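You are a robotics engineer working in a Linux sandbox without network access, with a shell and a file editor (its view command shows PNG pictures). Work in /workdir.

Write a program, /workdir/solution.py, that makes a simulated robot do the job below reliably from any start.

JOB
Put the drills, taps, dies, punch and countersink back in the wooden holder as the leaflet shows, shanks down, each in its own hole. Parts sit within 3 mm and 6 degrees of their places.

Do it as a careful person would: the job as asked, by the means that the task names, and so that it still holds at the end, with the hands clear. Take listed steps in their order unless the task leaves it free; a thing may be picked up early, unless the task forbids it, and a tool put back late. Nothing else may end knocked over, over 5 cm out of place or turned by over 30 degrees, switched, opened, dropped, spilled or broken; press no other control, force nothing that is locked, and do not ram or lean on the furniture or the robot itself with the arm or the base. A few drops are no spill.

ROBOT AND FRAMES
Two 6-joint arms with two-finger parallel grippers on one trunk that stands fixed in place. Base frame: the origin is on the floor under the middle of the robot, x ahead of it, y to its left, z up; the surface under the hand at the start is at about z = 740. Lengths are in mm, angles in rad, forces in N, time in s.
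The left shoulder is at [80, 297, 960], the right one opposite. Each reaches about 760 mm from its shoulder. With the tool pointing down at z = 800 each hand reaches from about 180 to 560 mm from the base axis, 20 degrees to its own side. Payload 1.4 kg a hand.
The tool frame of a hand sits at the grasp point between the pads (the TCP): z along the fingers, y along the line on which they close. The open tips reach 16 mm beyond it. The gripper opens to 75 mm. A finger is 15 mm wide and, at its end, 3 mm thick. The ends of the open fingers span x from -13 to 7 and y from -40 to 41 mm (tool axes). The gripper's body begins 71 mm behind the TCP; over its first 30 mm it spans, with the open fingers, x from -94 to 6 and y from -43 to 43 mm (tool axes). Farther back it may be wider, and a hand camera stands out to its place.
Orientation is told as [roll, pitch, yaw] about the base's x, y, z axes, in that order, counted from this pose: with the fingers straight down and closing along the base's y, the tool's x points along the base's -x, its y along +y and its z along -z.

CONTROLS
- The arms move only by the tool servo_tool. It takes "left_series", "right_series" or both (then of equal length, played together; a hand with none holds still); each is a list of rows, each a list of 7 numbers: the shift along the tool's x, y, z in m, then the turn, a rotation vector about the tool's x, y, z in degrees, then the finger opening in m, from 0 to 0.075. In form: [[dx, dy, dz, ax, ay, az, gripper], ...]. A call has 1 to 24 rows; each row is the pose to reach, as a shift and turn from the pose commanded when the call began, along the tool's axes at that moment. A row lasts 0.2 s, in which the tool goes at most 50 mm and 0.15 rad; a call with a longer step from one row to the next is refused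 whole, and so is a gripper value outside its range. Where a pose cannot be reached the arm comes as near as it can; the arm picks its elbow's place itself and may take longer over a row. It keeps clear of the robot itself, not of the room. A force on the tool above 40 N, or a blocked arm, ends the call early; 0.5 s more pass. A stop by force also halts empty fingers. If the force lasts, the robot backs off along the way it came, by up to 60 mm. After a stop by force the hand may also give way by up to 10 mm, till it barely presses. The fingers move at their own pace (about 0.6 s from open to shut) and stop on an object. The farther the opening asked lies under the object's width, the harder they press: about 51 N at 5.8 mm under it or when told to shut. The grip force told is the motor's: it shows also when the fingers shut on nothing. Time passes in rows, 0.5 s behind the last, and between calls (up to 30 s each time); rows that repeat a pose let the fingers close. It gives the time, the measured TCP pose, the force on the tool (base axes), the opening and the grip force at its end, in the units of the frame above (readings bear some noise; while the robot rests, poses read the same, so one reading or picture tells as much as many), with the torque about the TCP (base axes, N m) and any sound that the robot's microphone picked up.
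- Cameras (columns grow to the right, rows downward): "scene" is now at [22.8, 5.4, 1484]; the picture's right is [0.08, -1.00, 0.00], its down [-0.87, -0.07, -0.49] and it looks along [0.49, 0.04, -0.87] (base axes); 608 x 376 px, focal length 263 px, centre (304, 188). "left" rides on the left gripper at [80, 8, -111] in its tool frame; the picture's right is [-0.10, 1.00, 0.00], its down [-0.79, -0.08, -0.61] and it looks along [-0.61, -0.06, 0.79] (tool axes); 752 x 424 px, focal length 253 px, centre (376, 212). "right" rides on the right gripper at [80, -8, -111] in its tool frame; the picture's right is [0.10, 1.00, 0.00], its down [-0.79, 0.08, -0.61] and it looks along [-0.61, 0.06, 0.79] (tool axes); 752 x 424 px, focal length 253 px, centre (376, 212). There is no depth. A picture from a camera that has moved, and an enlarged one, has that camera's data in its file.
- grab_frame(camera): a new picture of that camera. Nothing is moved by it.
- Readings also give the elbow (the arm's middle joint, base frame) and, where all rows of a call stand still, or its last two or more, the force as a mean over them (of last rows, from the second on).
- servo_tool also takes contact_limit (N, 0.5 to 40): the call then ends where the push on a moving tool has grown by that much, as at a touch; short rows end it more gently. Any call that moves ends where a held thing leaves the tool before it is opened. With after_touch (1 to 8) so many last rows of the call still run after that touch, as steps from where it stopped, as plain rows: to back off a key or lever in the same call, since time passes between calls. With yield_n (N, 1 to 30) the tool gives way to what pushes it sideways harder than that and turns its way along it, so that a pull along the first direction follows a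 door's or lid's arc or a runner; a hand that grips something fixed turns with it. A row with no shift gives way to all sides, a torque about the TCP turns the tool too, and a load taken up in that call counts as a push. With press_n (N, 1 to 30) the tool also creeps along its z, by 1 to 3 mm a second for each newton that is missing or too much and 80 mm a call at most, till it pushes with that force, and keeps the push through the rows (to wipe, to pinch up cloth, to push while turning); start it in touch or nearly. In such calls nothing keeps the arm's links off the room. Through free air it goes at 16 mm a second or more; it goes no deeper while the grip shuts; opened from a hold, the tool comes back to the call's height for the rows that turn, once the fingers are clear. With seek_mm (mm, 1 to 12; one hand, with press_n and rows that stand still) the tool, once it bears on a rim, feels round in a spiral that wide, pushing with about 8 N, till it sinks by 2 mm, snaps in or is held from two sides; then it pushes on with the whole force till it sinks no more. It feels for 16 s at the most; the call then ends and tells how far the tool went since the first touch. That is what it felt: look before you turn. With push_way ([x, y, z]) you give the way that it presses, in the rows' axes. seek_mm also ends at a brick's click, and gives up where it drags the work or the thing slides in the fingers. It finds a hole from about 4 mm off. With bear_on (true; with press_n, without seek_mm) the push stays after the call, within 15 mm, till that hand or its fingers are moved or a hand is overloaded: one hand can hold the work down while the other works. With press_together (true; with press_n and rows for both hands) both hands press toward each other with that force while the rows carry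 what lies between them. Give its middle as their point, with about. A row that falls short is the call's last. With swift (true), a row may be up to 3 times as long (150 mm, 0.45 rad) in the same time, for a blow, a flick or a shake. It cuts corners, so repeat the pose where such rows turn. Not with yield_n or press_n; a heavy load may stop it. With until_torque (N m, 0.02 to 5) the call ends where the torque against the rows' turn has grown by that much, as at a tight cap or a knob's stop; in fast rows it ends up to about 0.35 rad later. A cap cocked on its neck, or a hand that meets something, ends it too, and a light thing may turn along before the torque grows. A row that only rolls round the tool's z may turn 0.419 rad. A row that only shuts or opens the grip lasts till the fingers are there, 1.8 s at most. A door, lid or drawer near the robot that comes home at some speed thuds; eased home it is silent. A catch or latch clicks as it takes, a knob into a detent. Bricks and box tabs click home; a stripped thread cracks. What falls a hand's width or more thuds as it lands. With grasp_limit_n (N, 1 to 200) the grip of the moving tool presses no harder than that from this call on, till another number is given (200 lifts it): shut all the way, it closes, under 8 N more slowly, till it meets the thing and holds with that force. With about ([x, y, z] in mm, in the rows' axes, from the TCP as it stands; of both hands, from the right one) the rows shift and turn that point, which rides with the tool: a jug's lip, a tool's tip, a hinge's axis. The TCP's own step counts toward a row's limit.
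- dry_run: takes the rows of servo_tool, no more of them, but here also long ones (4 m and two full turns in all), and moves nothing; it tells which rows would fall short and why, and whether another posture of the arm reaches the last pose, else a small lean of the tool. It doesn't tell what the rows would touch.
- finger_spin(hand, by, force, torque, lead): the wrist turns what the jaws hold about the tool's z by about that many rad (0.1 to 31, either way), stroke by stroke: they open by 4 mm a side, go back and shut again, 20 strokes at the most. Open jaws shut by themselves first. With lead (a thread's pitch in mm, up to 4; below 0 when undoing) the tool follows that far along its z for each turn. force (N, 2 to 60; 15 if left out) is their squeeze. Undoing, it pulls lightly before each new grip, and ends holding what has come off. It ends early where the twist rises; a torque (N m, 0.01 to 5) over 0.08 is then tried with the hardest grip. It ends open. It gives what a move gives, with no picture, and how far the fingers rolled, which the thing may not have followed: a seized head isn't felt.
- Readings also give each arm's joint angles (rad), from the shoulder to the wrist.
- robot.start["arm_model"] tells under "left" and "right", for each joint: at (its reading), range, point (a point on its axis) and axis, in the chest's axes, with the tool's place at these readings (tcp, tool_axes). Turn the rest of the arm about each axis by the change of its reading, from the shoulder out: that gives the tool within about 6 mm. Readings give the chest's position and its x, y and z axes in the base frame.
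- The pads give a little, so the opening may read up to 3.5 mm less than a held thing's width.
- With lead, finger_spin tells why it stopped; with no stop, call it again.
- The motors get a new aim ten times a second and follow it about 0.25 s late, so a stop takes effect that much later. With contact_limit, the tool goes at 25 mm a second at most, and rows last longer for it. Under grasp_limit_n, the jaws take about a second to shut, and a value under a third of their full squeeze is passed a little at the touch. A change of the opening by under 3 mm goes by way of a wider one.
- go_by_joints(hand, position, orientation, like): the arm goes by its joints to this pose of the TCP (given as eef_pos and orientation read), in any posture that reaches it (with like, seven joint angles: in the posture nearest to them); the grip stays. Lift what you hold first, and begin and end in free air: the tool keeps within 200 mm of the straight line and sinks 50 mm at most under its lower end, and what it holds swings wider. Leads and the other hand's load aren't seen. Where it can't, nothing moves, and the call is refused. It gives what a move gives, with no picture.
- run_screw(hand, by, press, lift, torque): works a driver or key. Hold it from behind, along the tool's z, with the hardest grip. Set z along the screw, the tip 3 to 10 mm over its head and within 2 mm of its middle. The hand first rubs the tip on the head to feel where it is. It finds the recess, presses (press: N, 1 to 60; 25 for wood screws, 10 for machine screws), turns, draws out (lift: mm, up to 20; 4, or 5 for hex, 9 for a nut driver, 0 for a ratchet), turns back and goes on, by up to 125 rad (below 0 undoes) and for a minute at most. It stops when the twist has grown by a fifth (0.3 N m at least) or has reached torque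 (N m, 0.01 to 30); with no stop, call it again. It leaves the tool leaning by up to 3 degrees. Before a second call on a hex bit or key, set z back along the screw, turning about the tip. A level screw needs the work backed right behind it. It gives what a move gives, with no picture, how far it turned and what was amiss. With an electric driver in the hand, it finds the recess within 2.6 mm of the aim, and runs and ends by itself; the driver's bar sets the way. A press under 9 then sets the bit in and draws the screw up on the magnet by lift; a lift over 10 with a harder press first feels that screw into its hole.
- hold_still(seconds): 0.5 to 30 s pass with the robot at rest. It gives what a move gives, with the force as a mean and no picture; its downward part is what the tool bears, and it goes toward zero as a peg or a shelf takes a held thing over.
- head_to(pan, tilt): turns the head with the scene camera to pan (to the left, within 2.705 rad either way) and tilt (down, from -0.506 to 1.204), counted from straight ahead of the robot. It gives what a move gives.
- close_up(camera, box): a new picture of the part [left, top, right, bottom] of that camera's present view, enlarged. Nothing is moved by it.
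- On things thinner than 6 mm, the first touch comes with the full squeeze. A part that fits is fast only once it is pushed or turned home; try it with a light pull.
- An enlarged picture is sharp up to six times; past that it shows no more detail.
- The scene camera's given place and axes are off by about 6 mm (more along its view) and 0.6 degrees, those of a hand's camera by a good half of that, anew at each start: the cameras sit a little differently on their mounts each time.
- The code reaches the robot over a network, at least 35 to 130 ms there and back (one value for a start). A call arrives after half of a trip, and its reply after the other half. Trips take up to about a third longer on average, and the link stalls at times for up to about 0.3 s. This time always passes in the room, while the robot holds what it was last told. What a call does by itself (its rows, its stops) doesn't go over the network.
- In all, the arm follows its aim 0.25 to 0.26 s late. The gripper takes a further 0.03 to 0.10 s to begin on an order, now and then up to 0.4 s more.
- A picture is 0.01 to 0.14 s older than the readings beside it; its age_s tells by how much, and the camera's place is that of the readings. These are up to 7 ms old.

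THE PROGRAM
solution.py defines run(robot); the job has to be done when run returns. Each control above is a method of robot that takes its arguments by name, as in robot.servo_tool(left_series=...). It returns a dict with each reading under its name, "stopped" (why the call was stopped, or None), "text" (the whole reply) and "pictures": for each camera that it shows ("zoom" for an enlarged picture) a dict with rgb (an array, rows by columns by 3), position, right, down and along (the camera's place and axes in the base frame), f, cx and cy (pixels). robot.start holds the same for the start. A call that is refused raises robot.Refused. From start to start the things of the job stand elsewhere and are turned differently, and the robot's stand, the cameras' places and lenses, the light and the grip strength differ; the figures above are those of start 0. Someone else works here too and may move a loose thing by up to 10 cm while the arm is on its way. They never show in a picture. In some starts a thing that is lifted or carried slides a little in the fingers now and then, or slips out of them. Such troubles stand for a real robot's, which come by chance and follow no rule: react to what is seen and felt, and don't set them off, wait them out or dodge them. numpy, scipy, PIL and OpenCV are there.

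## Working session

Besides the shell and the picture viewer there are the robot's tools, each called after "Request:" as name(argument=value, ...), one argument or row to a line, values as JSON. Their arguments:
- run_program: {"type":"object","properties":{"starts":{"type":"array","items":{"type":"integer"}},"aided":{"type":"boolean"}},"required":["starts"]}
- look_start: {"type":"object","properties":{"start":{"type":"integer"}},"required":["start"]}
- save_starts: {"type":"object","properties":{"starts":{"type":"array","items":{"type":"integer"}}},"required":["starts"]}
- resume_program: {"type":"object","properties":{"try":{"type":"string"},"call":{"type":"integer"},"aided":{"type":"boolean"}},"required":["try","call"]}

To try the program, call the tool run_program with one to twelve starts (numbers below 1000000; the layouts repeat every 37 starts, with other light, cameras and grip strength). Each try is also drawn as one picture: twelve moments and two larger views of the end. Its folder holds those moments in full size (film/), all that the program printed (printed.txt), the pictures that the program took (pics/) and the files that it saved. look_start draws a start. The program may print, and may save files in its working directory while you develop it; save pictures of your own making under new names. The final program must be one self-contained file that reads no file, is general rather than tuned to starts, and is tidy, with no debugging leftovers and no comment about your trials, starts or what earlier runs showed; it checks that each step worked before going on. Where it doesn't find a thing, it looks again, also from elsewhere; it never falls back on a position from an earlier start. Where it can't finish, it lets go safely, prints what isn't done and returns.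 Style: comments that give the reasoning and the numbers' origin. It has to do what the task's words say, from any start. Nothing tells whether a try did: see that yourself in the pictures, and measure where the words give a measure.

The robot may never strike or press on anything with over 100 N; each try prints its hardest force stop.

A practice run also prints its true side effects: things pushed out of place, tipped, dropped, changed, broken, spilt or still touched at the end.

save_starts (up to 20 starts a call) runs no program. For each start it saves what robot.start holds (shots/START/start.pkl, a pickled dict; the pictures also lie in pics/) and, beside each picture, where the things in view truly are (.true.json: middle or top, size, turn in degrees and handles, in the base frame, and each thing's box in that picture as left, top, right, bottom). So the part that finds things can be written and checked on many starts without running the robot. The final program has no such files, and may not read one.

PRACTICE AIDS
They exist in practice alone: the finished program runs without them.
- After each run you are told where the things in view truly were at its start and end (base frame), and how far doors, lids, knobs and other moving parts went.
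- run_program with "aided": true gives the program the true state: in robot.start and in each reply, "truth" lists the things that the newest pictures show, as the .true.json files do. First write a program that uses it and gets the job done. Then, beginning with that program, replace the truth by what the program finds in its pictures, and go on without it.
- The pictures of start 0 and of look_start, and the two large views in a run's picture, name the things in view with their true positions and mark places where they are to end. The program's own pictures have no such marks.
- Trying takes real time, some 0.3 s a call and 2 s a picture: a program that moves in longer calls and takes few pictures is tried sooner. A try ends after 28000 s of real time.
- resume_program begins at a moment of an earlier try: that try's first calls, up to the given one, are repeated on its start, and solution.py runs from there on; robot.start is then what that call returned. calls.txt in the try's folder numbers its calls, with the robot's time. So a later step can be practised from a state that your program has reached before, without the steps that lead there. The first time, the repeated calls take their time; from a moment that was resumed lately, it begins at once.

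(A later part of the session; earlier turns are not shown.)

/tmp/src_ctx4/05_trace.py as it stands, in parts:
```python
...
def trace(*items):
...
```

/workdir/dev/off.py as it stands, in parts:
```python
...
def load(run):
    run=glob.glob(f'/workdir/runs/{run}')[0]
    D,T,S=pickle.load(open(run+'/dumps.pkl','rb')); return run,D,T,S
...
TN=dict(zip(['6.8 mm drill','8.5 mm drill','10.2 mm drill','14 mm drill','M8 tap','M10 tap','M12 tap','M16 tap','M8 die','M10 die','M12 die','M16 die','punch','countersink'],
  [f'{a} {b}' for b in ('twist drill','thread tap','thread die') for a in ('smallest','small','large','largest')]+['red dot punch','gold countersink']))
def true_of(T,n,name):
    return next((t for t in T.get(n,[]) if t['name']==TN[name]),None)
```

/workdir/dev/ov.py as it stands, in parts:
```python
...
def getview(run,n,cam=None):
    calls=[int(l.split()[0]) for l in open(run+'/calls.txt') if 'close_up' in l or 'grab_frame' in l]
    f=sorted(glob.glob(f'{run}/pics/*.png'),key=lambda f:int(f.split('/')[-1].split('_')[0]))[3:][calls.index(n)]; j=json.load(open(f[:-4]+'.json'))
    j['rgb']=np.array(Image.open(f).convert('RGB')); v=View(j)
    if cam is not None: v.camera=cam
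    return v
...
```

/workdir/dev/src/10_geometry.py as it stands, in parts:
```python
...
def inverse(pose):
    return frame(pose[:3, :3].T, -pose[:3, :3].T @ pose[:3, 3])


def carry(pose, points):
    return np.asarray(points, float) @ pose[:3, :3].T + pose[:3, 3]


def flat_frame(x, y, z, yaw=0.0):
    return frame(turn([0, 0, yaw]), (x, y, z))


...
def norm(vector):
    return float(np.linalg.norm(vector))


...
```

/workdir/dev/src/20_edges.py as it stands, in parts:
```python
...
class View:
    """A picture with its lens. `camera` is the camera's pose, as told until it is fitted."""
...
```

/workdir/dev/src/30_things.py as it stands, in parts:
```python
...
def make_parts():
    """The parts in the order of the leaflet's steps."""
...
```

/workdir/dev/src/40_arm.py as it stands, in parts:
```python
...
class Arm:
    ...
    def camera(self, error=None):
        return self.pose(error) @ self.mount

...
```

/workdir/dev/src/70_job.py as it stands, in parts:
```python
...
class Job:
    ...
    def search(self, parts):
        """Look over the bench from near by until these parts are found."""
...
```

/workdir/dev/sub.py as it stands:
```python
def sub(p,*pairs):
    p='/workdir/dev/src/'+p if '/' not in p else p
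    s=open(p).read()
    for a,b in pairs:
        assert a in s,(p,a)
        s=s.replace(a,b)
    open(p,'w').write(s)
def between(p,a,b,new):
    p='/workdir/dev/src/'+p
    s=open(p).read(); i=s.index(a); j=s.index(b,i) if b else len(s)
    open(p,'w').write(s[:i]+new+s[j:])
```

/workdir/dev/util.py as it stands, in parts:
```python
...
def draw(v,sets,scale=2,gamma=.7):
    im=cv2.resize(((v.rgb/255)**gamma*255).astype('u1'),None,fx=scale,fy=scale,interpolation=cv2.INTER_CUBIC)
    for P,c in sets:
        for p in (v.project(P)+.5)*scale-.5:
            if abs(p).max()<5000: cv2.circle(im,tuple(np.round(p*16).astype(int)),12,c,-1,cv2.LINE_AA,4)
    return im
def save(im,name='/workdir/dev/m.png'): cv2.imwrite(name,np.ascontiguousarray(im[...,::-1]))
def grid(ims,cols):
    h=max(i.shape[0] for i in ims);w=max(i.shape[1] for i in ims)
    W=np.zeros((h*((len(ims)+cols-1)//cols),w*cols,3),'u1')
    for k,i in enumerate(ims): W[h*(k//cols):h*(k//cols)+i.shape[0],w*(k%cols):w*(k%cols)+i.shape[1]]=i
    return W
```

View /workdir/runs/025_start10/film.png

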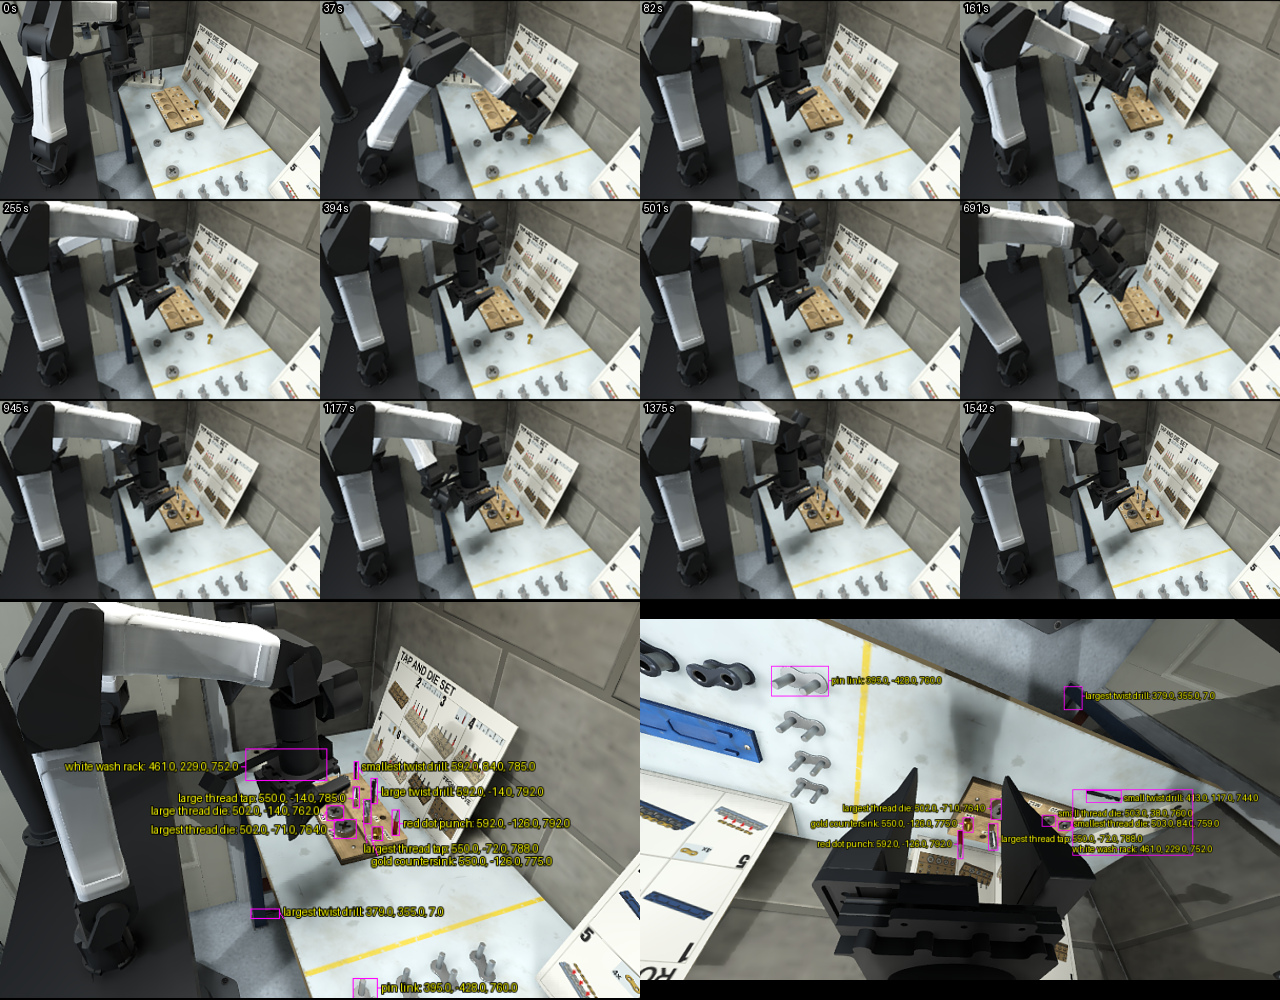

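```bash
cd /workdir/dev; cat off.py; cat util.py; cat ov.py; cat holders.json | head -c 600
```

```text
# offline helpers: rebuild a Bench from a dump
from util import *
from ov import getview
import glob
class FakeRobot:
    def __init__(s,start): s.start=start
def load(run):
    run=glob.glob(f'/workdir/runs/{run}')[0]
    D,T,S=pickle.load(open(run+'/dumps.pkl','rb')); return run,D,T,S
_st={}
def bench_of(run,snap):
    s=int(run.split('start')[-1])%37
    if s not in _st: _st[s]=Bench(FakeRobot(pickle.load(open(f'/workdir/shots/{s}/start.pkl','rb'))))
    B=_st[s]; names={getattr(t,'name',type(t).__name__):t for t in (B.holder,B.rack,B.leaflet,*B.parts)}
    for n,(pose,place,spread) in snap['things'].items():
        t=names[n]; t.pose=None if pose is None else pose.copy(); t.spread=spread
        if isinstance(t,Part): t.place=place
    for a,d in zip(B.arms,snap['arms']):
        for k,v in d.items(): setattr(a,k,v.copy() if hasattr(v,'copy') else v)
        a.load=names.get(d['load'])
    B.names=names
    J=Job.__new__(Job); J.bench=B; J.planner=Planner(B); B.things()
    return B,J
TN=dict(zip(['6.8 mm drill','8.5 mm drill','10.2 mm drill','14 mm drill','M8 tap','M10 tap','M12 tap','M16 tap','M8 die','M10 die','M12 die','M16 die','punch','countersink'],
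  [f'{a} {b}' for b in ('twist drill','thread tap','thread die') for a in ('smallest','small','large','largest')]+['red dot punch','gold countersink']))
def true_of(T,n,name):
    return next((t for t in T.get(n,[]) if t['name']==TN[name]),None)
import sys,pickle,json
sys.path.insert(0,'/workdir/dev')
from lib import *
np.set_printoptions(linewidth=200,suppress=True,precision=2)
def mkview(d):
    v=View.__new__(View); v.__dict__.update(d); v.rgb=v.rgb.astype('f4')
    smooth = cv2.GaussianBlur(v.rgb, (0, 0), 0.7)
    v.channels = np.dstack([smooth.mean(axis=2), smooth[..., 2], smooth[..., 0] - smooth[..., 2]])
    return v
def draw(v,sets,scale=2,gamma=.7):
    im=cv2.resize(((v.rgb/255)**gamma*255).astype('u1'),None,fx=scale,fy=scale,interpolation=cv2.INTER_CUBIC)
    for P,c in sets:
        for p in (v.project(P)+.5)*scale-.5:
            if abs(p).max()<5000: cv2.circle(im,tuple(np.round(p*16).astype(int)),12,c,-1,cv2.LINE_AA,4)
    return im
def save(im,name='/workdir/dev/m.png'): cv2.imwrite(name,np.ascontiguousarray(im[...,::-1]))
def grid(ims,cols):
    h=max(i.shape[0] for i in ims);w=max(i.shape[1] for i in ims)
    W=np.zeros((h*((len(ims)+cols-1)//cols),w*cols,3),'u1')
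    for k,i in enumerate(ims): W[h*(k//cols):h*(k//cols)+i.shape[0],w*(k%cols):w*(k%cols)+i.shape[1]]=i
    return W
# ov.py RUNDIR scale cols n[:name][:crop]... : overlays of logged measurements
from util import *
import glob
from PIL import Image
def getview(run,n,cam=None):
    calls=[int(l.split()[0]) for l in open(run+'/calls.txt') if 'close_up' in l or 'grab_frame' in l]
    f=sorted(glob.glob(f'{run}/pics/*.png'),key=lambda f:int(f.split('/')[-1].split('_')[0]))[3:][calls.index(n)]; j=json.load(open(f[:-4]+'.json'))
    j['rgb']=np.array(Image.open(f).convert('RGB')); v=View(j)
    if cam is not None: v.camera=cam
    return v
if __name__=='__main__':
    run=glob.glob(f'/workdir/runs/{sys.argv[1]}*')[0]; LOG,H=pickle.load(open(run+'/log.pkl','rb')); sc=float(sys.argv[2]); ims=[]
    for a in sys.argv[4:]:
        n,name,crop=(a.split(':')+['',''])[:3]; n=int(n); E=[e for e in LOG if e[0]==n and name in e[2]]
        v=getview(run,n,E[-1][1] if E else None); im=draw(v,[(E[-1][5],(255,0,0))] if E else [],sc,.8)
        if crop and E:
            c=(v.project(E[-1][5]).mean(0)*sc).astype(int); h=int(int(crop)*sc); im=im[max(0,c[1]-h):c[1]+h,max(0,c[0]-h):c[0]+h]
        im=np.ascontiguousarray(im); cv2.putText(im,str(n),(3,14),0,.5,(0,0,255),1); ims.append(im)
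    save(grid(ims,int(sys.argv[3])))
{"0": [396.0, 82.0, 0], "1": [508.0, 78.0, 0], "2": [364.9461761308376, 418.0243866176395, 45], "3": [504.0, 270.0, 0], "4": [394.0, 130.0, 0], "5": [450.0, 196.0, 0], "6": [474.0, 182.0, 0], "7": [444.0, 98.0, 0], "8": [562.0, 138.0, 0], "9": [450.0, 130.0, 0], "10": [546.0, 70.0, 0], "11": [454.0, 136.0, 0], "12": [602.0, 80.0, 0], "13": [400.0, 102.0, 0], "14": [504.0, 142.0, 0], "15": [488.0, 154.0, 0], "16": [402.0, 190.0, 0], "17": [396.0, 140.0, 0], "18": [500.0, 96.0, 0], "19": [442.0, 132.0, 0], "20": [496.0, 126.0, 0], "21": [590.0, 82.0, 0], "22": [536.0, 138.0, 0], "23": [556.0, 14
```

```bash
cd /workdir/dev; cat > tt.py <<'E'
# tt.py RUN FROM TO NAME [skip-regex]: trace with true pose of one part (true holder frame)
from off import *
import re
def true_holder(T,S):
    P={p.name:p for p in make_parts()}; A=[];Bq=[]
    for name,p in P.items():
        if S['things'][name][1]=='seat' and p.kind!='die':
            t=next((true_of(T,n,name) for n in sorted(T,reverse=True) if true_of(T,n,name)),None)
            if t: A.append(p.seat[:2]); Bq.append(t['centre'][:2])
    A=np.array(A);Bq=np.array(Bq); H=S['things']['Holder'][0]
    if len(A)<3: return H
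    a=A-A.mean(0);b=Bq-Bq.mean(0); yaw=np.arctan2((a[:,0]*b[:,1]-a[:,1]*b[:,0]).sum(),(a*b).sum())
    F=flat_frame(0,0,740,yaw); F[:2,3]=Bq.mean(0)-F[:2,:2]@A.mean(0); return F
if __name__=='__main__':
    run,D,T,S=load(sys.argv[1]+'*'); a,b=int(sys.argv[2]),int(sys.argv[3]); name=next(n for n in TN if sys.argv[4] in n)
    skip=sys.argv[5] if len(sys.argv)>5 else 'orient|gold|refine|die [0-9]'
    H=inverse(true_holder(T,S)); last=None; lines={}
    for l in open(run+'/trace.txt'):
        m=re.match(r'#(\d+) ',l)
        if m and not re.search(skip,l): lines.setdefault(int(m[1]),[]).append(l.rstrip()[:130])
    for n in range(a,b+1):
        t=true_of(T,n,name)
        if t:
            c=carry(H,t['centre'])
            if last is None or norm(c-last)>1: print(f'   true@{n}',c.round(1),'tilt',round(t['tilt']),'yaw',round(t['yaw'])); last=c
        for l in lines.get(n,[]): print(l)
E
python3 tt.py 025_start10 104 242 10.2
```

```text
#104 LOST 10.2 mm drill [41.95 -97.76 30.27] 0
   true@108 [100. -81.   5.] tilt 90 yaw 1
#113 settle 10.2 mm drill [60.35 63.56 -7.08] 88.38
#113 grip 10.2 mm drill None
#113 staging 10.2 mm drill [-147 40 5.1]
   true@117 [ 93. -31.   5.] tilt 90 yaw 1
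#118 examine 10.2 mm drill [95.51 -30.47 1.4] [-0.02 0.03 -0] [0.52 0.71]
#121 examine 10.2 mm drill [93.49 -30.12 1.22] [-0.36 0.21 -0.47] [0.38 0.54]
#121 SETBACK the 10.2 mm drill is not where it was
#133 settle 10.2 mm drill [48.1 110.6 -2.34] 92.66
#133 grip 10.2 mm drill None
#133 staging 10.2 mm drill [-147 -160 5.1]
#137 examine 10.2 mm drill [90.85 16.77 4.03] [0 0.35 -0.04] [0.95 1]
#139 examine 10.2 mm drill [91.43 16.78 3.74] [0.48 0.98 -0.65] [0.95 1]
#139 pick miss [0.29 0.83 -3.74] [-1.27 0.31 0.07]
   true@141 [ 97. -31.   5.] tilt 90 yaw -179
#141 examine 10.2 mm drill [91.39 16.86 3.63] [0.76 23.08 0.07] [0.34 0.97]
#141 SETBACK the 10.2 mm drill is not where it was
#148 settle 10.2 mm drill [56.52 111.58 -6.46] 68.46
#148 grip 10.2 mm drill [left 29 25.2]
#154 examine 10.2 mm drill [97.79 13.88 1.49] [-9.83 4.72 -2.28] [0.22 0.93]
#154 SETBACK the 10.2 mm drill is not where it was
#166 settle 10.2 mm drill [54.58 111.78 -4.35] 89.63
#166 grip 10.2 mm drill None
#166 staging 10.2 mm drill [-147 -160 5.1]
#170 examine 10.2 mm drill [96.01 13.75 3.68] [-0.84 -0.12 -0.69] [0.9 1]
#173 examine 10.2 mm drill [96.01 13.7 3.68] [-0.17 -0.59 0.48] [0.92 1]
#173 pick miss [-3.06 1.41 -4.78] [-0.71 0.39 0.77]
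#175 examine 10.2 mm drill [96.46 13.69 3.48] [0.94 1.01 -0.39] [0.8 0.97]
#175 pick miss [-4.53 1.39 -4.76] [0.27 1.36 0.75]
   true@177 [ 99. -31.   5.] tilt 90 yaw 177
#177 examine 10.2 mm drill [97.1 13.74 3.52] [2.75 1.35 2.68] [0.74 1]
#177 pick miss [-3.52 2.31 -4.6] [0.86 1.14 -2.09]
#179 examine 10.2 mm drill [97.69 13.7 3.14] [0.35 0.63 -1.77] [0.84 1]
#179 pick miss [-2.74 2.56 -4.99] [-1.38 1.19 -0.25]
#181 examine 10.2 mm drill [97.52 13.7 3.19] [-0.3 -0.66 -0.03] [0.88 0.97]
#181 pick miss [-4.45 0.95 -7.56] [0.87 1.27 -0.29]
#181 SETBACK the fingers do not come to rest at the 10.2 mm drill
#182 grip 10.2 mm drill None
#182 staging 10.2 mm drill [-147 65 5.1]
#192 examine 10.2 mm drill [100.56 12.99 3.87] [0.18 -0.09 0.28] [0.77 0.74]
#192 pick miss [-2.8 -0.15 -5.65] [0.77 1.27 -1.98]
#194 examine 10.2 mm drill [100.58 12.87 3.77] [0 -0.01 -0.02] [0.89 0.56]
#194 pick miss [-2.19 1.63 -5.12] [0.75 1.15 -0.08]
#196 examine 10.2 mm drill [100.64 13.04 3.97] [0.01 0.02 0.06] [0.93 0.56]
#196 pick miss [-2.7 0.87 -4.66] [0.49 1.28 -0.2]
#198 examine 10.2 mm drill [100.55 13.17 4.09] [-0 0.02 0.04] [0.93 0.54]
#198 pick miss [-2.62 1 -5.05] [0.6 1.14 -0.24]
#200 examine 10.2 mm drill [100.33 13.37 4.22] [-0.01 0.03 0.04] [0.92 0.54]
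#200 pick miss [-2.29 1.23 -5.3] [0.58 1.14 0.16]
#200 SETBACK the fingers do not come to rest at the 10.2 mm drill
#204 grip 10.2 mm drill None
#204 staging 10.2 mm drill [-147 65 5.1]
#208 examine 10.2 mm drill [98.09 17.09 3.9] [-0 0.01 -0] [0.36 0.95]
#208 SETBACK the 10.2 mm drill is not where it was
#218 settle 10.2 mm drill [59.06 111.39 -4.26] 89.77
#218 grip 10.2 mm drill None
#218 staging 10.2 mm drill [-147 -135 5.1]
#223 examine 10.2 mm drill [100.44 13.47 3.64] [-0 -0 -0.01] [0.85 0.5]
   true@226 [101. -31.   5.] tilt 90 yaw 2
#226 examine 10.2 mm drill [99.48 13.63 3.37] [-0.03 0 -0.06] [0.42 0.52]
#226 SETBACK the 10.2 mm drill is not where it was
#229 grip 8.5 mm drill [left 40 23.5]
   true@231 [104. -31.   5.] tilt 90 yaw -178
#235 pick miss [2.47 -0.86 0.35] [-0.23 -0.5 -0.05]
#237 pick miss [1.65 0.05 -0.87] [-0.04 0.44 0.14]
#238 gap 8.5 mm drill 7.2
```

```bash
cd /workdir/dev; python3 tt.py 025_start10 243 410 8.5; sed -n '257,260p' ../runs/025_start10/calls.txt | cut -c1-300
```

```text
#243 PROVOKED 8.5 mm drill
#243 SETBACK the left arm was stopped: left the tool (provoked)
#244 LOST 8.5 mm drill [17.11 -27.56 61.01] 0
   true@247 [-30.  10.  59.] tilt 0 yaw -51
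#256 settle 8.5 mm drill [62.58 60.04 -5.36] 88.43
#256 grip 8.5 mm drill None
#256 staging 8.5 mm drill [-147 40 4.25]
#259 SETBACK a move of the left arm was refused: row 2 steps farther than a row can; nothing moved
#261 grip 8.5 mm drill None
#261 staging 8.5 mm drill [-147 40 4.25]
#265 examine 8.5 mm drill [103.19 14.01 2.61] [-0 -0 -0.01] [0.88 0.59]
#268 examine 8.5 mm drill [102.53 13.92 2.44] [-0.06 0.06 -0.14] [0.69 0.81]
#268 pick miss [-3.79 -1.39 -5.36] [0.47 1.04 0.41]
#270 examine 8.5 mm drill [104.4 13.62 2.89] [0.16 -0.22 0.35] [0.15 1]
#270 SETBACK the 8.5 mm drill is not where it was
#286 settle 8.5 mm drill [69.41 57.62 -2.55] 89.63
#286 grip 8.5 mm drill None
#286 staging 8.5 mm drill [-147 40 4.25]
#289 SETBACK a move of the left arm was refused: row 2 steps farther than a row can; nothing moved
#291 grip 8.5 mm drill None
#291 staging 8.5 mm drill [-147 40 4.25]
#295 examine 8.5 mm drill [112.12 14.96 5.32] [0.01 0.03 0.02] [0.78 0.93]
#297 examine 8.5 mm drill [111.85 14.22 5.84] [-0.02 -0.12 -0.04] [0.82 1]
#297 pick miss [0.62 3.01 -2.59] [0.33 0.07 0.4]
#299 examine 8.5 mm drill [111.62 14.18 5.84] [-0.01 -0.04 -0.02] [0.79 1]
#299 pick miss [-0.62 0.83 -2.04] [0.06 0.39 -0.02]
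#300 gap 8.5 mm drill 7
   true@305 [-70.  15.  24.] tilt 90 yaw -97
#306 STOPPED 306 stopped in row 5 (left hand): the held thing left the tool; the commanded pose is now the measured one
#306 SETBACK the left arm was stopped: stopped in row 5 (left hand): the held thing left the tool; the commanded pose is now the m
#307 LOST 8.5 mm drill [-111.55 63.18 13.21] 0
#314 settle 8.5 mm drill [-153.75 108.96 -2.99] 88.78
#314 grip 8.5 mm drill [left 32 23.5]
#318 examine 8.5 mm drill [-115.53 58.49 4.97] [-0 -0 0] [0.92 1]
#321 examine 8.5 mm drill [-114.99 58.46 5.05] [0.12 0 -0.26] [0.31 1]
#321 SETBACK the 8.5 mm drill is not where it was
#332 settle 8.5 mm drill [-156.04 106.42 -2.53] 90.18
#332 grip 8.5 mm drill [left 33 23.5]
#336 examine 8.5 mm drill [-115.49 58.58 5.51] [-0 -0 0] [0.92 1]
#339 examine 8.5 mm drill [-115.27 58.45 5.56] [0.01 -0 -0.01] [0.26 1]
#339 SETBACK the 8.5 mm drill is not where it was
#346 settle 8.5 mm drill [-157.92 104.78 -2.9] 90.2
#346 grip 8.5 mm drill [left 33 23.5]
#350 examine 8.5 mm drill [-115.51 58.68 5.19] [-0 0 0] [0.91 1]
#353 examine 8.5 mm drill [-115.05 58.52 5.27] [0.01 -0 -0.02] [0.11 1]
#353 SETBACK the 8.5 mm drill is not where it was
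#356 grip 6.8 mm drill [left 30 21.8]
#362 pick miss [1.13 -1.16 -1.78] [-0.03 0.09 0.21]
#363 gap 6.8 mm drill 5.6
#371 load [0.91 0.98] [0.24 0.32 0.51] [0.38 -0.06]
#374 load [0.95 0.98] [-0.2 0.12 0] [0.04 0.01]
#374 hover miss [-1.72 0.71 2.61]
#377 load [0.98 0.96] [0.31 -0.12 -0] [0.07 0.07]
#377 hover miss [3.06 0.32 5.53]
#380 load [0.97 0.99] [-0.25 0.13 0] [0.01 0]
#380 hover miss [0.56 0.92 0.65]
#382 sunk [-0.36 0.08 -7.13] [1.4 0.4 2.1]
#384 sunk [-0.15 0.06 -18.25] [1.1 -0.2 1]
#386 sunk [0.06 -0.05 -23.83] [2 0.2 3.3]
#390 check 6.8 mm drill [0.74 0.62]
#390 settle 6.8 mm drill [-0.28 0.11 -0.03] 0.06
#390 grip punch [left 50 25]
#398 pick miss [1.45 -1.39 -1.14] [0.01 -0.31 -0.42]
#400 pick miss [0.54 2.22 1.02] [0.04 0.05 0.65]
#401 gap punch 8.4
#406 SETBACK a move of the left arm was refused: row 2 steps farther than a row can; nothing moved
257 445.7 s servo_tool
258 451.6 s servo_tool
259 456.4 s servo_tool
260 457.7 s servo_tool
```

```bash
cd /workdir/dev; python3 tt.py 025_start10 724 772 "M8 die"; grep -E "STOPPED|SETBACK|LOST|grip|settle" ../runs/025_start10/trace.txt | sed -n '/#778/,$p' | cut -c1-150 | awk '{k=$0; sub(/^#[0-9]+ /,"",k); if(k!=p) print; p=k}' | head -60
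```

```text
#724 PROVOKED M8 die
#724 SETBACK the left arm was stopped: left the tool (provoked)
#725 LOST M8 die [-123.28 -48.87 55.81] 0
   true@729 [-125.  -48.    4.] tilt 0 yaw -6
#734 settle M8 die [-76.29 -48.16 -15.23] 0.67
#734 grip M8 die [left 30 40]
#738 examine M8 die [-125.57 -47.66 -0] [-0.01 0 0] [0.87 1]
#741 examine M8 die [-126.03 -47.4 -0] [-0.01 0 -0] [0.87 1]
#741 pick miss [-1.77 -2.05 0.16] [-0.29 0.28 -0.11]
#743 examine M8 die [-125.75 -47.68 -0] [0.01 -0.01 -0.01] [0.87 1]
#743 pick miss [-4.27 2.77 -6.97] [0.84 0.96 -0.12]
#745 examine M8 die [-125.77 -47.59 -0] [0.08 -0.02 -0.04] [0.87 1]
#745 pick miss [2.33 -1.96 1.06] [-0.68 -0.36 0.17]
#747 examine M8 die [-125.76 -47.67 -0] [0.02 -0.01 -0.01] [0.88 1]
#747 pick miss [-1.76 2.89 -2.63] [0.71 0.51 -0.14]
#749 examine M8 die [-125.83 -47.63 -0] [0.11 -0.02 -0.05] [0.89 1]
#749 pick miss [1.42 -2.33 3.57] [-0.73 -0.46 -0.07]
#749 SETBACK the fingers do not come to rest at the M8 die
#752 grip M8 die [left 30 40]
#755 examine M8 die [-125.53 -47.76 -0] [0 -0 -0] [0.89 1]
#758 examine M8 die [-125.97 -47.73 -0] [0 -0 -0.01] [0.88 1]
#758 pick miss [-1.65 0.36 -0.13] [-0.15 0.13 -0.21]
#760 examine M8 die [-125.91 -47.66 -0] [0.05 -0.01 -0.02] [0.85 1]
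#760 pick miss [-0.5 1.14 -0.14] [0.34 0.3 0.27]
   true@766 [-47.  -4.  48.] tilt 1 yaw 4
   true@769 [-48.  -3.  48.] tilt 1 yaw 4
#770 load [0.41 0.4] [-1.71 -0.51 7.18] [7.69 13.99]
#770 SETBACK the M8 die cannot be put in as it is held
#772 SETBACK the M8 die cannot be put in as it is held
#778 SETBACK2 there is no place to put the M8 die down
#778 SETBACK the M8 die cannot be put in as it is held
#780 SETBACK2 there is no place to put the M8 die down
#780 SETBACK the M8 die cannot be put in as it is held
#781 SETBACK there is no place to put the M8 die down
#782 SETBACK2 there is no place to put the M8 die down
#782 SETBACK there is no place to put the M8 die down
#784 SETBACK2 there is no place to put the M8 die down
#784 grip 14 mm drill [left 50 29]
#788 STOPPED 788 stopped in row 3 (left hand): the force on the tool passed its limit at 41 N (the readings are from after the stop); the commanded po
#788 SETBACK the left arm was stopped: stopped in row 3 (left hand): the force on the tool passed its limit at 41 N (the readings are from after the s
#789 LOST M8 die [-151.07 330.48 142.52] 0
#789 grip 14 mm drill [left 50 29]
#793 STOPPED 793 stopped in row 3 (left hand): the force on the tool passed its limit at 43 N (the readings are from after the stop); the commanded po
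#793 SETBACK the left arm was stopped: stopped in row 3 (left hand): the force on the tool passed its limit at 43 N (the readings are from after the s
#795 grip 14 mm drill [left 50 29]
#799 STOPPED 799 stopped in row 3 (left hand): the force on the tool passed its limit at 47 N (the readings are from after the stop); the commanded po
#799 SETBACK the left arm was stopped: stopped in row 3 (left hand): the force on the tool passed its limit at 47 N (the readings are from after the s
#799 grip 14 mm drill [left 55 29]
#803 STOPPED 803 stopped in row 2 (left hand): the force on the tool passed its limit at 41 N (the readings are from after the stop); the commanded po
#803 SETBACK the left arm was stopped: stopped in row 2 (left hand): the force on the tool passed its limit at 41 N (the readings are from after the s
#805 grip 14 mm drill [left 55 29]
#809 STOPPED 809 stopped in row 2 (left hand): the force on the tool passed its limit at 40 N (the readings are from after the stop); the commanded po
#809 SETBACK the left arm was stopped: stopped in row 2 (left hand): the force on the tool passed its limit at 40 N (the readings are from after the s
#809 grip 14 mm drill [left 55 29]
#814 STOPPED 814 stopped in row 3 (left hand): the force on the tool passed its limit at 40 N (the readings are from after the stop); the commanded po
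#814 SETBACK the left arm was stopped: stopped in row 3 (left hand): the force on the tool passed its limit at 40 N (the readings are from after the s
#816 grip 14 mm drill [left 55 29]
#821 STOPPED 821 stopped in row 3 (left hand): the force on the tool passed its limit at 41 N (the readings are from after the stop); the commanded po
#821 SETBACK the left arm was stopped: stopped in row 3 (left hand): the force on the tool passed its limit at 41 N (the readings are from after the s
#821 grip 14 mm drill [left 55 29]
#826 STOPPED 826 stopped in row 2 (left hand): the force on the tool passed its limit at 40 N (the readings are from after the stop); the commanded po
#826 SETBACK the left arm was stopped: stopped in row 2 (left hand): the force on the tool passed its limit at 40 N (the readings are from after the s
#828 grip 14 mm drill [left 55 29]
#833 STOPPED 833 stopped in row 3 (left hand): the force on the tool passed its limit at 42 N (the readings are from after the stop); the commanded po
#833 SETBACK the left arm was stopped: stopped in row 3 (left hand): the force on the tool passed its limit at 42 N (the readings are from after the s
#833 grip 14 mm drill [left 55 29]
#838 STOPPED 838 stopped in row 2 (left hand): the force on the tool passed its limit at 43 N (the readings are from after the stop); the commanded po
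#838 SETBACK the left arm was stopped: stopped in row 2 (left hand): the force on the tool passed its limit at 43 N (the readings are from after the s
#840 grip 14 mm drill [left 55 29]
#845 STOPPED 845 stopped in row 2 (left hand): the force on the tool passed its limit at 40 N (the readings are from after the stop); the commanded po
#845 SETBACK the left arm was stopped: stopped in row 2 (left hand): the force on the tool passed its limit at 40 N (the readings are from after the s
#845 grip 14 mm drill [left 55 29]
#850 STOPPED 850 stopped in row 3 (left hand): the force on the tool passed its limit at 43 N (the readings are from after the stop); the commanded po
#850 SETBACK the left arm was stopped: stopped in row 3 (left hand): the force on the tool passed its limit at 43 N (the readings are from after the s
#852 grip 14 mm drill [left 55 29]
#856 STOPPED 856 stopped in row 2 (left hand): the force on the tool passed its limit at 40 N (the readings are from after the stop); the commanded po
#856 SETBACK the left arm was stopped: stopped in row 2 (left hand): the force on the tool passed its limit at 40 N (the readings are from after the s
#856 grip 14 mm drill [left 55 29]
#861 STOPPED 861 stopped in row 3 (left hand): the force on the tool passed its limit at 40 N (the readings are from after the stop); the commanded po
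#861 SETBACK the left arm was stopped: stopped in row 3 (left hand): the force on the tool passed its limit at 40 N (the readings are from after the s
#883 settle 10.2 mm drill [-84.2 153.91 -5.7] 66.24
#883 grip 10.2 mm drill [left 17 25.2]
#887 SETBACK the 10.2 mm drill is not where it was
#894 settle 10.2 mm drill [-156.83 157.49 -4.17] 90.24
#894 grip 10.2 mm drill [left 33 25.2]
#931 settle 10.2 mm drill [0.45 -0.33 -0.18] 0.26
#945 settle 8.5 mm drill [-65.04 103.51 -5.22] 89.59
#945 grip 8.5 mm drill None
#962 grip 8.5 mm drill [left 33 23.5]
```

```bash
cd /workdir/dev; python3 ov.py 025_start10 1 3 318:8.5 321:8.5 353:8.5 268:8.5 270:8.5 173:10.2
```

```text
Traceback (most recent call last):
  File "/workdir/dev/ov.py", line 15, in <module>
    v=getview(run,n,E[-1][1] if E else None); im=draw(v,[(E[-1][5],(255,0,0))] if E else [],sc,.8)
  File "/workdir/dev/ov.py", line 7, in getview
    f=sorted(glob.glob(f'{run}/pics/*.png'),key=lambda f:int(f.split('/')[-1].split('_')[0]))[3:][calls.index(n)]; j=json.load(open(f[:-4]+'.json'))
                                                                                                  ~~~~~~~~~~~^^^
ValueError: 318 is not in list
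```

```bash
cd /workdir/dev; python3 - <<'E'
from sub import sub
sub('ov.py',("    calls=[int(l.split()[0])","    n-=sum(int(l.split()[0][1:])<n for l in open(run+'/trace.txt') if 'was refused' in l and l.startswith('#'))\n    calls=[int(l.split()[0])"))
E
python3 ov.py 025_start10 1 4 318:8.5:150 321:8.5:150 353:8.5:150 270:8.5:150 "769:M8 die:150" "770:M8 die:150" "760:M8 die:150" 173:10.2:150
```

```text
Traceback (most recent call last):
  File "<stdin>", line 2, in <module>
  File "/workdir/dev/sub.py", line 3, in sub
    s=open(p).read()
      ~~~~^^^
FileNotFoundError: [Errno 2] No such file or directory: '/workdir/dev/src/ov.py'
Traceback (most recent call last):
  File "/workdir/dev/ov.py", line 15, in <module>
    v=getview(run,n,E[-1][1] if E else None); im=draw(v,[(E[-1][5],(255,0,0))] if E else [],sc,.8)
  File "/workdir/dev/ov.py", line 7, in getview
    f=sorted(glob.glob(f'{run}/pics/*.png'),key=lambda f:int(f.split('/')[-1].split('_')[0]))[3:][calls.index(n)]; j=json.load(open(f[:-4]+'.json'))
                                                                                                  ~~~~~~~~~~~^^^
ValueError: 318 is not in list
```

```bash
cd /workdir/dev; cat sub.py; python3 - <<'E'
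from sub import sub
sub('../ov.py',("    calls=[int(l.split()[0])","    n-=sum(int(l.split()[0][1:])<n for l in open(run+'/trace.txt') if 'was refused' in l and l.startswith('#'))\n    calls=[int(l.split()[0])"))
E
python3 ov.py 025_start10 1 4 318:8.5:150 321:8.5:150 353:8.5:150 270:8.5:150 "769:M8 die:150" "770:M8 die:150" "760:M8 die:150" 173:10.2:150
```

```text
def sub(p,*pairs):
    p='/workdir/dev/src/'+p if '/' not in p else p
    s=open(p).read()
    for a,b in pairs:
        assert a in s,(p,a)
        s=s.replace(a,b)
    open(p,'w').write(s)
def between(p,a,b,new):
    p='/workdir/dev/src/'+p
    s=open(p).read(); i=s.index(a); j=s.index(b,i) if b else len(s)
    open(p,'w').write(s[:i]+new+s[j:])Traceback (most recent call last):
  File "<stdin>", line 2, in <module>
  File "/workdir/dev/sub.py", line 3, in sub
    s=open(p).read()
      ~~~~^^^
FileNotFoundError: [Errno 2] No such file or directory: '../ov.py'
Traceback (most recent call last):
  File "/workdir/dev/ov.py", line 15, in <module>
    v=getview(run,n,E[-1][1] if E else None); im=draw(v,[(E[-1][5],(255,0,0))] if E else [],sc,.8)
  File "/workdir/dev/ov.py", line 7, in getview
    f=sorted(glob.glob(f'{run}/pics/*.png'),key=lambda f:int(f.split('/')[-1].split('_')[0]))[3:][calls.index(n)]; j=json.load(open(f[:-4]+'.json'))
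                                                                                                  ~~~~~~~~~~~^^^
ValueError: 318 is not in list
```

```bash
cd /workdir/dev; python3 - <<'E'
from sub import sub
sub('./ov.py',("    calls=[int(l.split()[0])","    n-=sum(int(l.split()[0][1:])<n for l in open(run+'/trace.txt') if 'was refused' in l and l.startswith('#'))\n    calls=[int(l.split()[0])"))
E
python3 ov.py 025_start10 1 4 318:8.5:150 321:8.5:150 353:8.5:150 270:8.5:150 "769:M8 die:150" "770:M8 die:150" "760:M8 die:150" 173:10.2:150 && echo ok
```

```text
ok
```

View /workdir/dev/m.png

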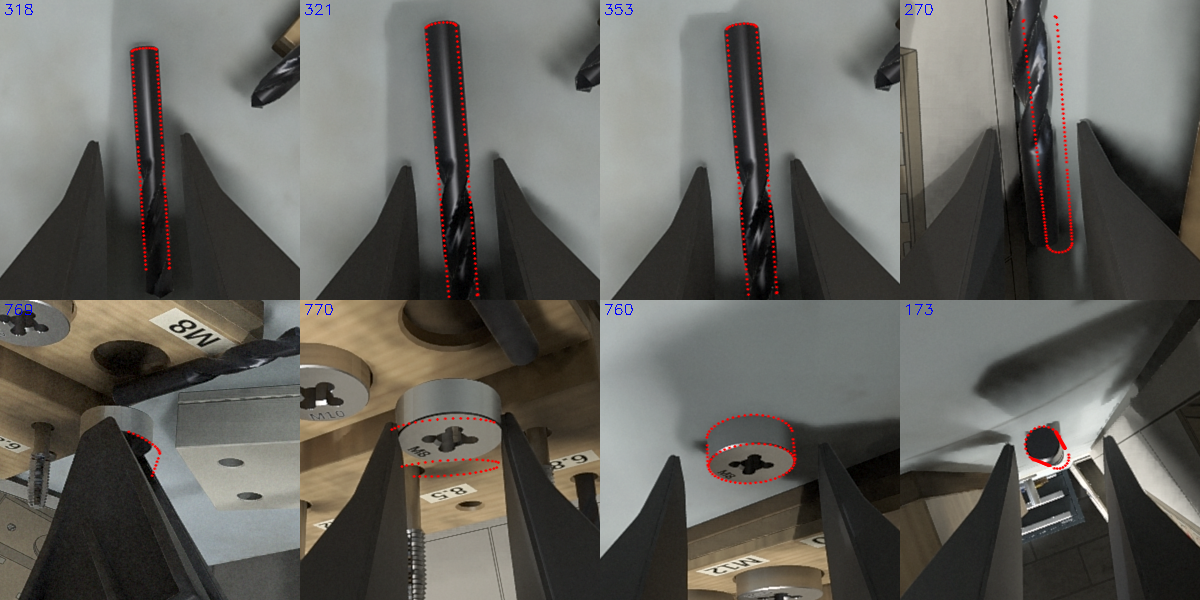

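```bash
cd /workdir/dev; cat > t30.py <<'E'
from off import *
ims=[]
for r in ['025_start10','025_start9','023_start2','023_start12']:
    run,D,T,S=load(r)
    ent=[d for d in D if d[0] in('stray','lost')]
    d=ent[0]; H=d[3]['things']['Holder'][0]
    n,cam=d[2][0]; v=getview(run,n,cam)
    L=lambda a,b:carry(H,np.linspace(a,b,60))
    ims.append(draw(v,[(L((-222,-500,0),(-222,274,0)),(255,0,0)),(L((-222,274,0),(230,274,0)),(0,255,0)),(L((230,-500,0),(230,274,0)),(0,0,255))],1))
save(grid(ims,2))
E
python3 t30.py && echo ok
```

```text
ok
```

View /workdir/dev/m.png

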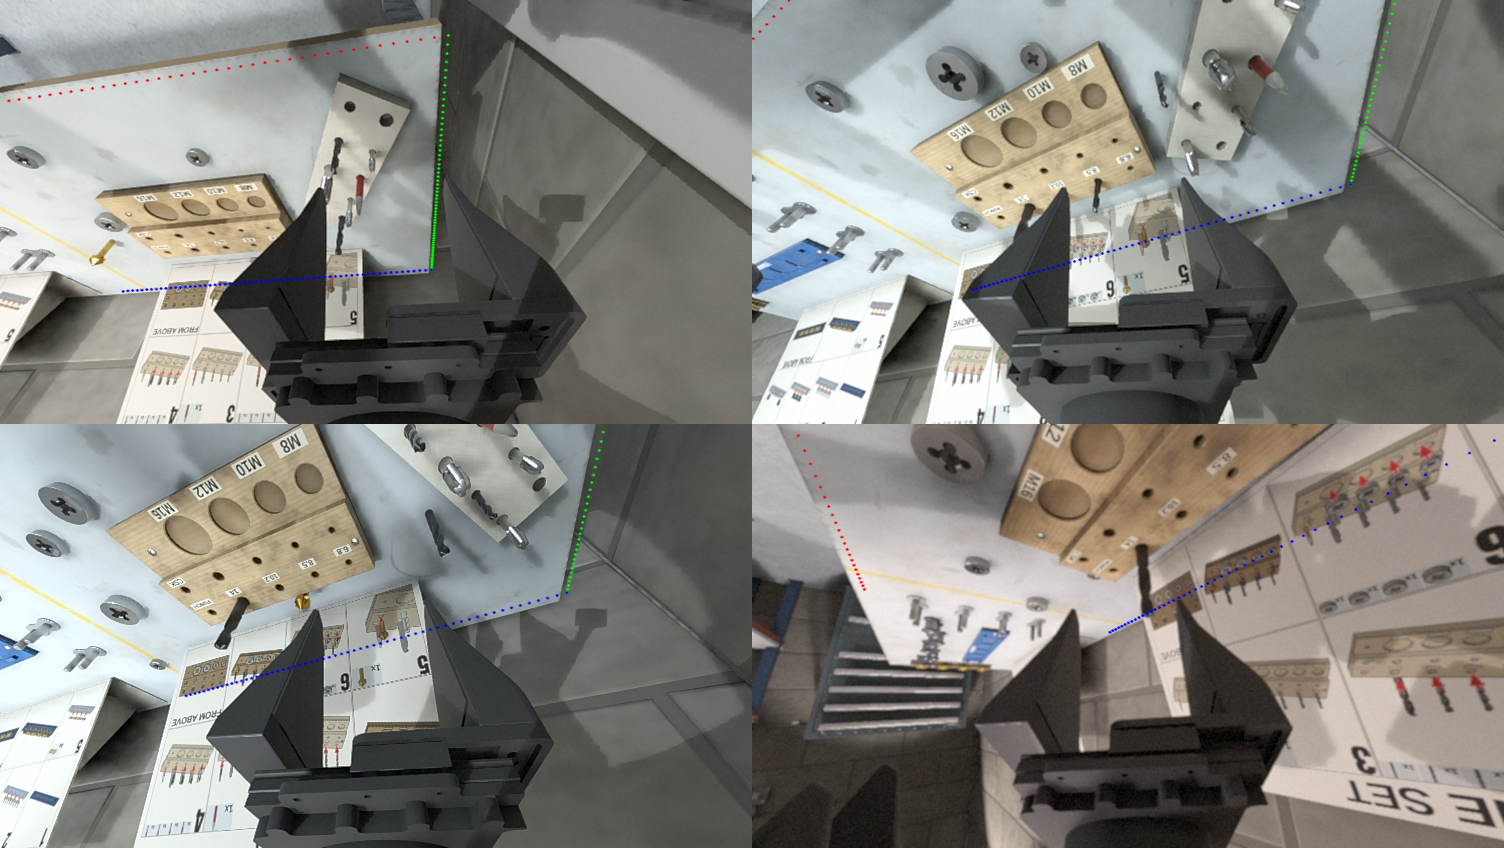

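```bash
cd /workdir/dev; cat > t31.py <<'E'
from off import *
def ray(v,H,px):
    d=v.camera[:3,:3]@np.r_[(np.array(px)-v.centre)/v.f,1]; B=inverse(H); return carry(B,v.eye),B[:3,:3]@d
for r,pts in [('025_start10',[('x',238,(470,340)),('z',0,(440,22)),('z',0,(5,88))]),('025_start9',[('x',238,(688,180)),('x',238,(640,148))]),('023_start2',[('x',238,(680,176)),('x',238,(620,142))])]:
    run,D,T,S=load(r); d=[d for d in D if d[0] in('stray','lost')][0]; H=d[3]['things']['Holder'][0]; n,cam=d[2][0]; v=getview(run,n,cam)
    for ax,val,px in pts:
        o,w=ray(v,H,px); i='xyz'.index(ax); print(r,(o+w*(val-o[i])/w[i]).round())
Hs=json.load(open('holders.json')); L=[]
for s in range(37):
    for f in glob.glob(f'../shots/{s}/pics/*.true.json'):
        t=json.load(open(f)); t=t if isinstance(t,list) else t.get('things',t)
        l=[x for x in t if 'lever' in x['name']]
        if l:
            x,y,a=Hs[str(s)]; L.append((s,*carry(inverse(flat_frame(x,y,740,np.radians(a))),l[0].get('centre') or l[0].get('middle')).round())); break
print(np.array(L).astype(int).tolist())
E
python3 t31.py; grep -n "STOPPED 788" ../runs/025_start10/trace.txt | cut -c1-600; ls ../runs/025_start10/film | head -20
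```

```text
025_start10 [238. 324. 148.]
025_start10 [-233.  266.    0.]
025_start10 [-234. -199.    0.]
025_start9 [238. 362.  28.]
025_start9 [238. 357. -51.]
023_start2 [238. 379.  57.]
023_start2 [238. 363. -31.]
[[1, -369, 394, 281], [4, -355, 392, 281], [5, -361, 376, 281], [8, -373, 384, 281], [9, -361, 392, 281], [10, -357, 402, 281], [12, -363, 392, 281], [14, -365, 380, 281], [15, -349, 418, 281], [18, -361, 376, 281], [19, -353, 390, 281], [20, -357, 396, 281], [21, -351, 390, 281], [23, -367, 382, 281], [24, -361, 390, 281], [25, -365, 390, 281], [27, -359, 368, 281], [28, -353, 384, 281], [30, -353, 388, 281], [32, -355, 386, 281], [33, -367, 392, 281], [34, -369, 390, 281], [36, -353, 382, 281]]
981:#788 STOPPED 788 stopped in row 3 (left hand): the force on the tool passed its limit at 41 N (the readings are from after the stop); the commanded pose is now the measured one
00_0s.png
01_37s.png
02_82s.png
03_161s.png
04_255s.png
05_394s.png
06_501s.png
07_691s.png
08_945s.png
09_1177s.png
10_1375s.png
11_1542s.png
```

```bash
cd /workdir/dev; cat > t30.py <<'E'
from off import *
ims=[]
run,D,T,S=load('025_start10'); d=[d for d in D if d[0]=='stray'][0]; H=d[3]['things']['Holder'][0]
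L=lambda a,b:carry(H,np.linspace(a,b,50))
def lines(): return [(L((238,y,-400),(238,y,300)),c) for y,c in((340,(255,0,0)),(360,(0,255,0)),(380,(0,0,255)))]+[(L((-270,y,-700),(-270,y,300)),c) for y,c in((340,(255,0,0)),(360,(0,255,0)),(380,(0,0,255)))]+[(L((-900,360,-740),(238,360,-740)),(255,255,0))]
for n,cam in d[2]: ims.append(draw(getview(run,n,cam),lines(),1))
for s in (10,15):
    st=pickle.load(open(f'../shots/{s}/start.pkl','rb')); x,y,a=json.load(open('holders.json'))[str(s)]; H=flat_frame(x,y,740,np.radians(a))
    ims.append(draw(View(st['pictures']['left']),lines(),1))
save(grid(ims,2))
E
python3 t30.py && echo ok
```

```text
ok
```

View /workdir/dev/m.png

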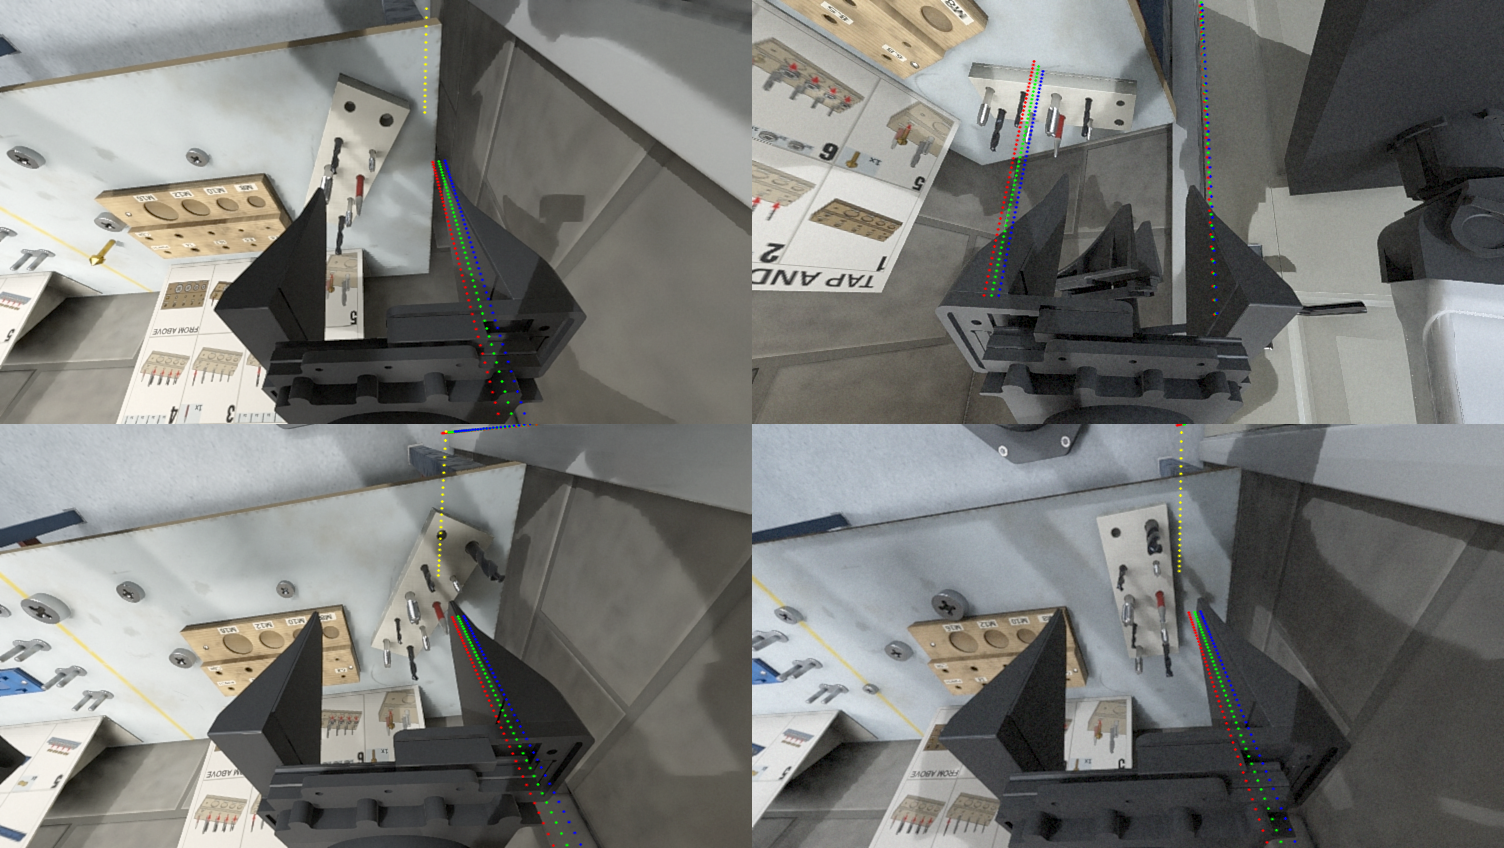

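```bash
cd /workdir/dev; cat > t31.py <<'E'
from off import *
run,D,T,S=load('025_start10'); d=[d for d in D if d[0]=='stray'][0]; H=d[3]['things']['Holder'][0]
V=[getview(run,n,cam) for n,cam in d[2]]
def ray(v,px):
    d=v.camera[:3,:3]@np.r_[(np.array(px)-v.centre)/v.f,1]; B=inverse(H); return carry(B,v.eye),B[:3,:3]@d
def tri(p,q):
    (a,u),(b,w)=ray(V[0],p),ray(V[1],q); t=np.linalg.solve(np.c_[u[:2],-w[:2]],(b-a)[:2]); return (a+t[0]*u).round(),(b+t[1]*w).round()
print(tri((750,197),(423,200)),tri((600,97),(421,130)))
print([ray(v,(0,0))[0].round() for v in V])
# the corner of the room and the mortar lines
save(grid([draw(V[1],[],2,.6)[:,200:1200]],1))
E
python3 t31.py; python3 - <<'E'
import re
for l in open('/workdir/runs/025_start10/trace.txt'):
    if re.match(r'#(78[4-9]|79[0-3]) ',l): print(l[:140].rstrip())
E
```

```text
(array([-209.,  349.,  218.]), array([-209.,  349.,  109.])) (array([-205.,  351.,  119.]), array([-205.,  351.,  -45.]))
[array([-297.,  211.,  287.]), array([-319.,  -85.,  275.])]
#784 SETBACK2 there is no place to put the M8 die down
#784 grip 14 mm drill [left 50 29]
#787 examine 14 mm drill [-189.89 374.38 0] [-6.12 3.46 -1.45] [0.96 0.6]
#787 gold 0.27
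#788 STOPPED 788 stopped in row 3 (left hand): the force on the tool passed its limit at 41 N (the readings are from after the stop); the co
#788 SETBACK the left arm was stopped: stopped in row 3 (left hand): the force on the tool passed its limit at 41 N (the readings are from a
#789 LOST M8 die [-151.07 330.48 142.52] 0
#789 grip 14 mm drill [left 50 29]
#792 examine 14 mm drill [-189.74 375.18 0] [-1.57 1.56 0.01] [0.96 0.5]
#792 gold 0.26
#793 STOPPED 793 stopped in row 3 (left hand): the force on the tool passed its limit at 43 N (the readings are from after the stop); the co
#793 SETBACK the left arm was stopped: stopped in row 3 (left hand): the force on the tool passed its limit at 43 N (the readings are from a
```

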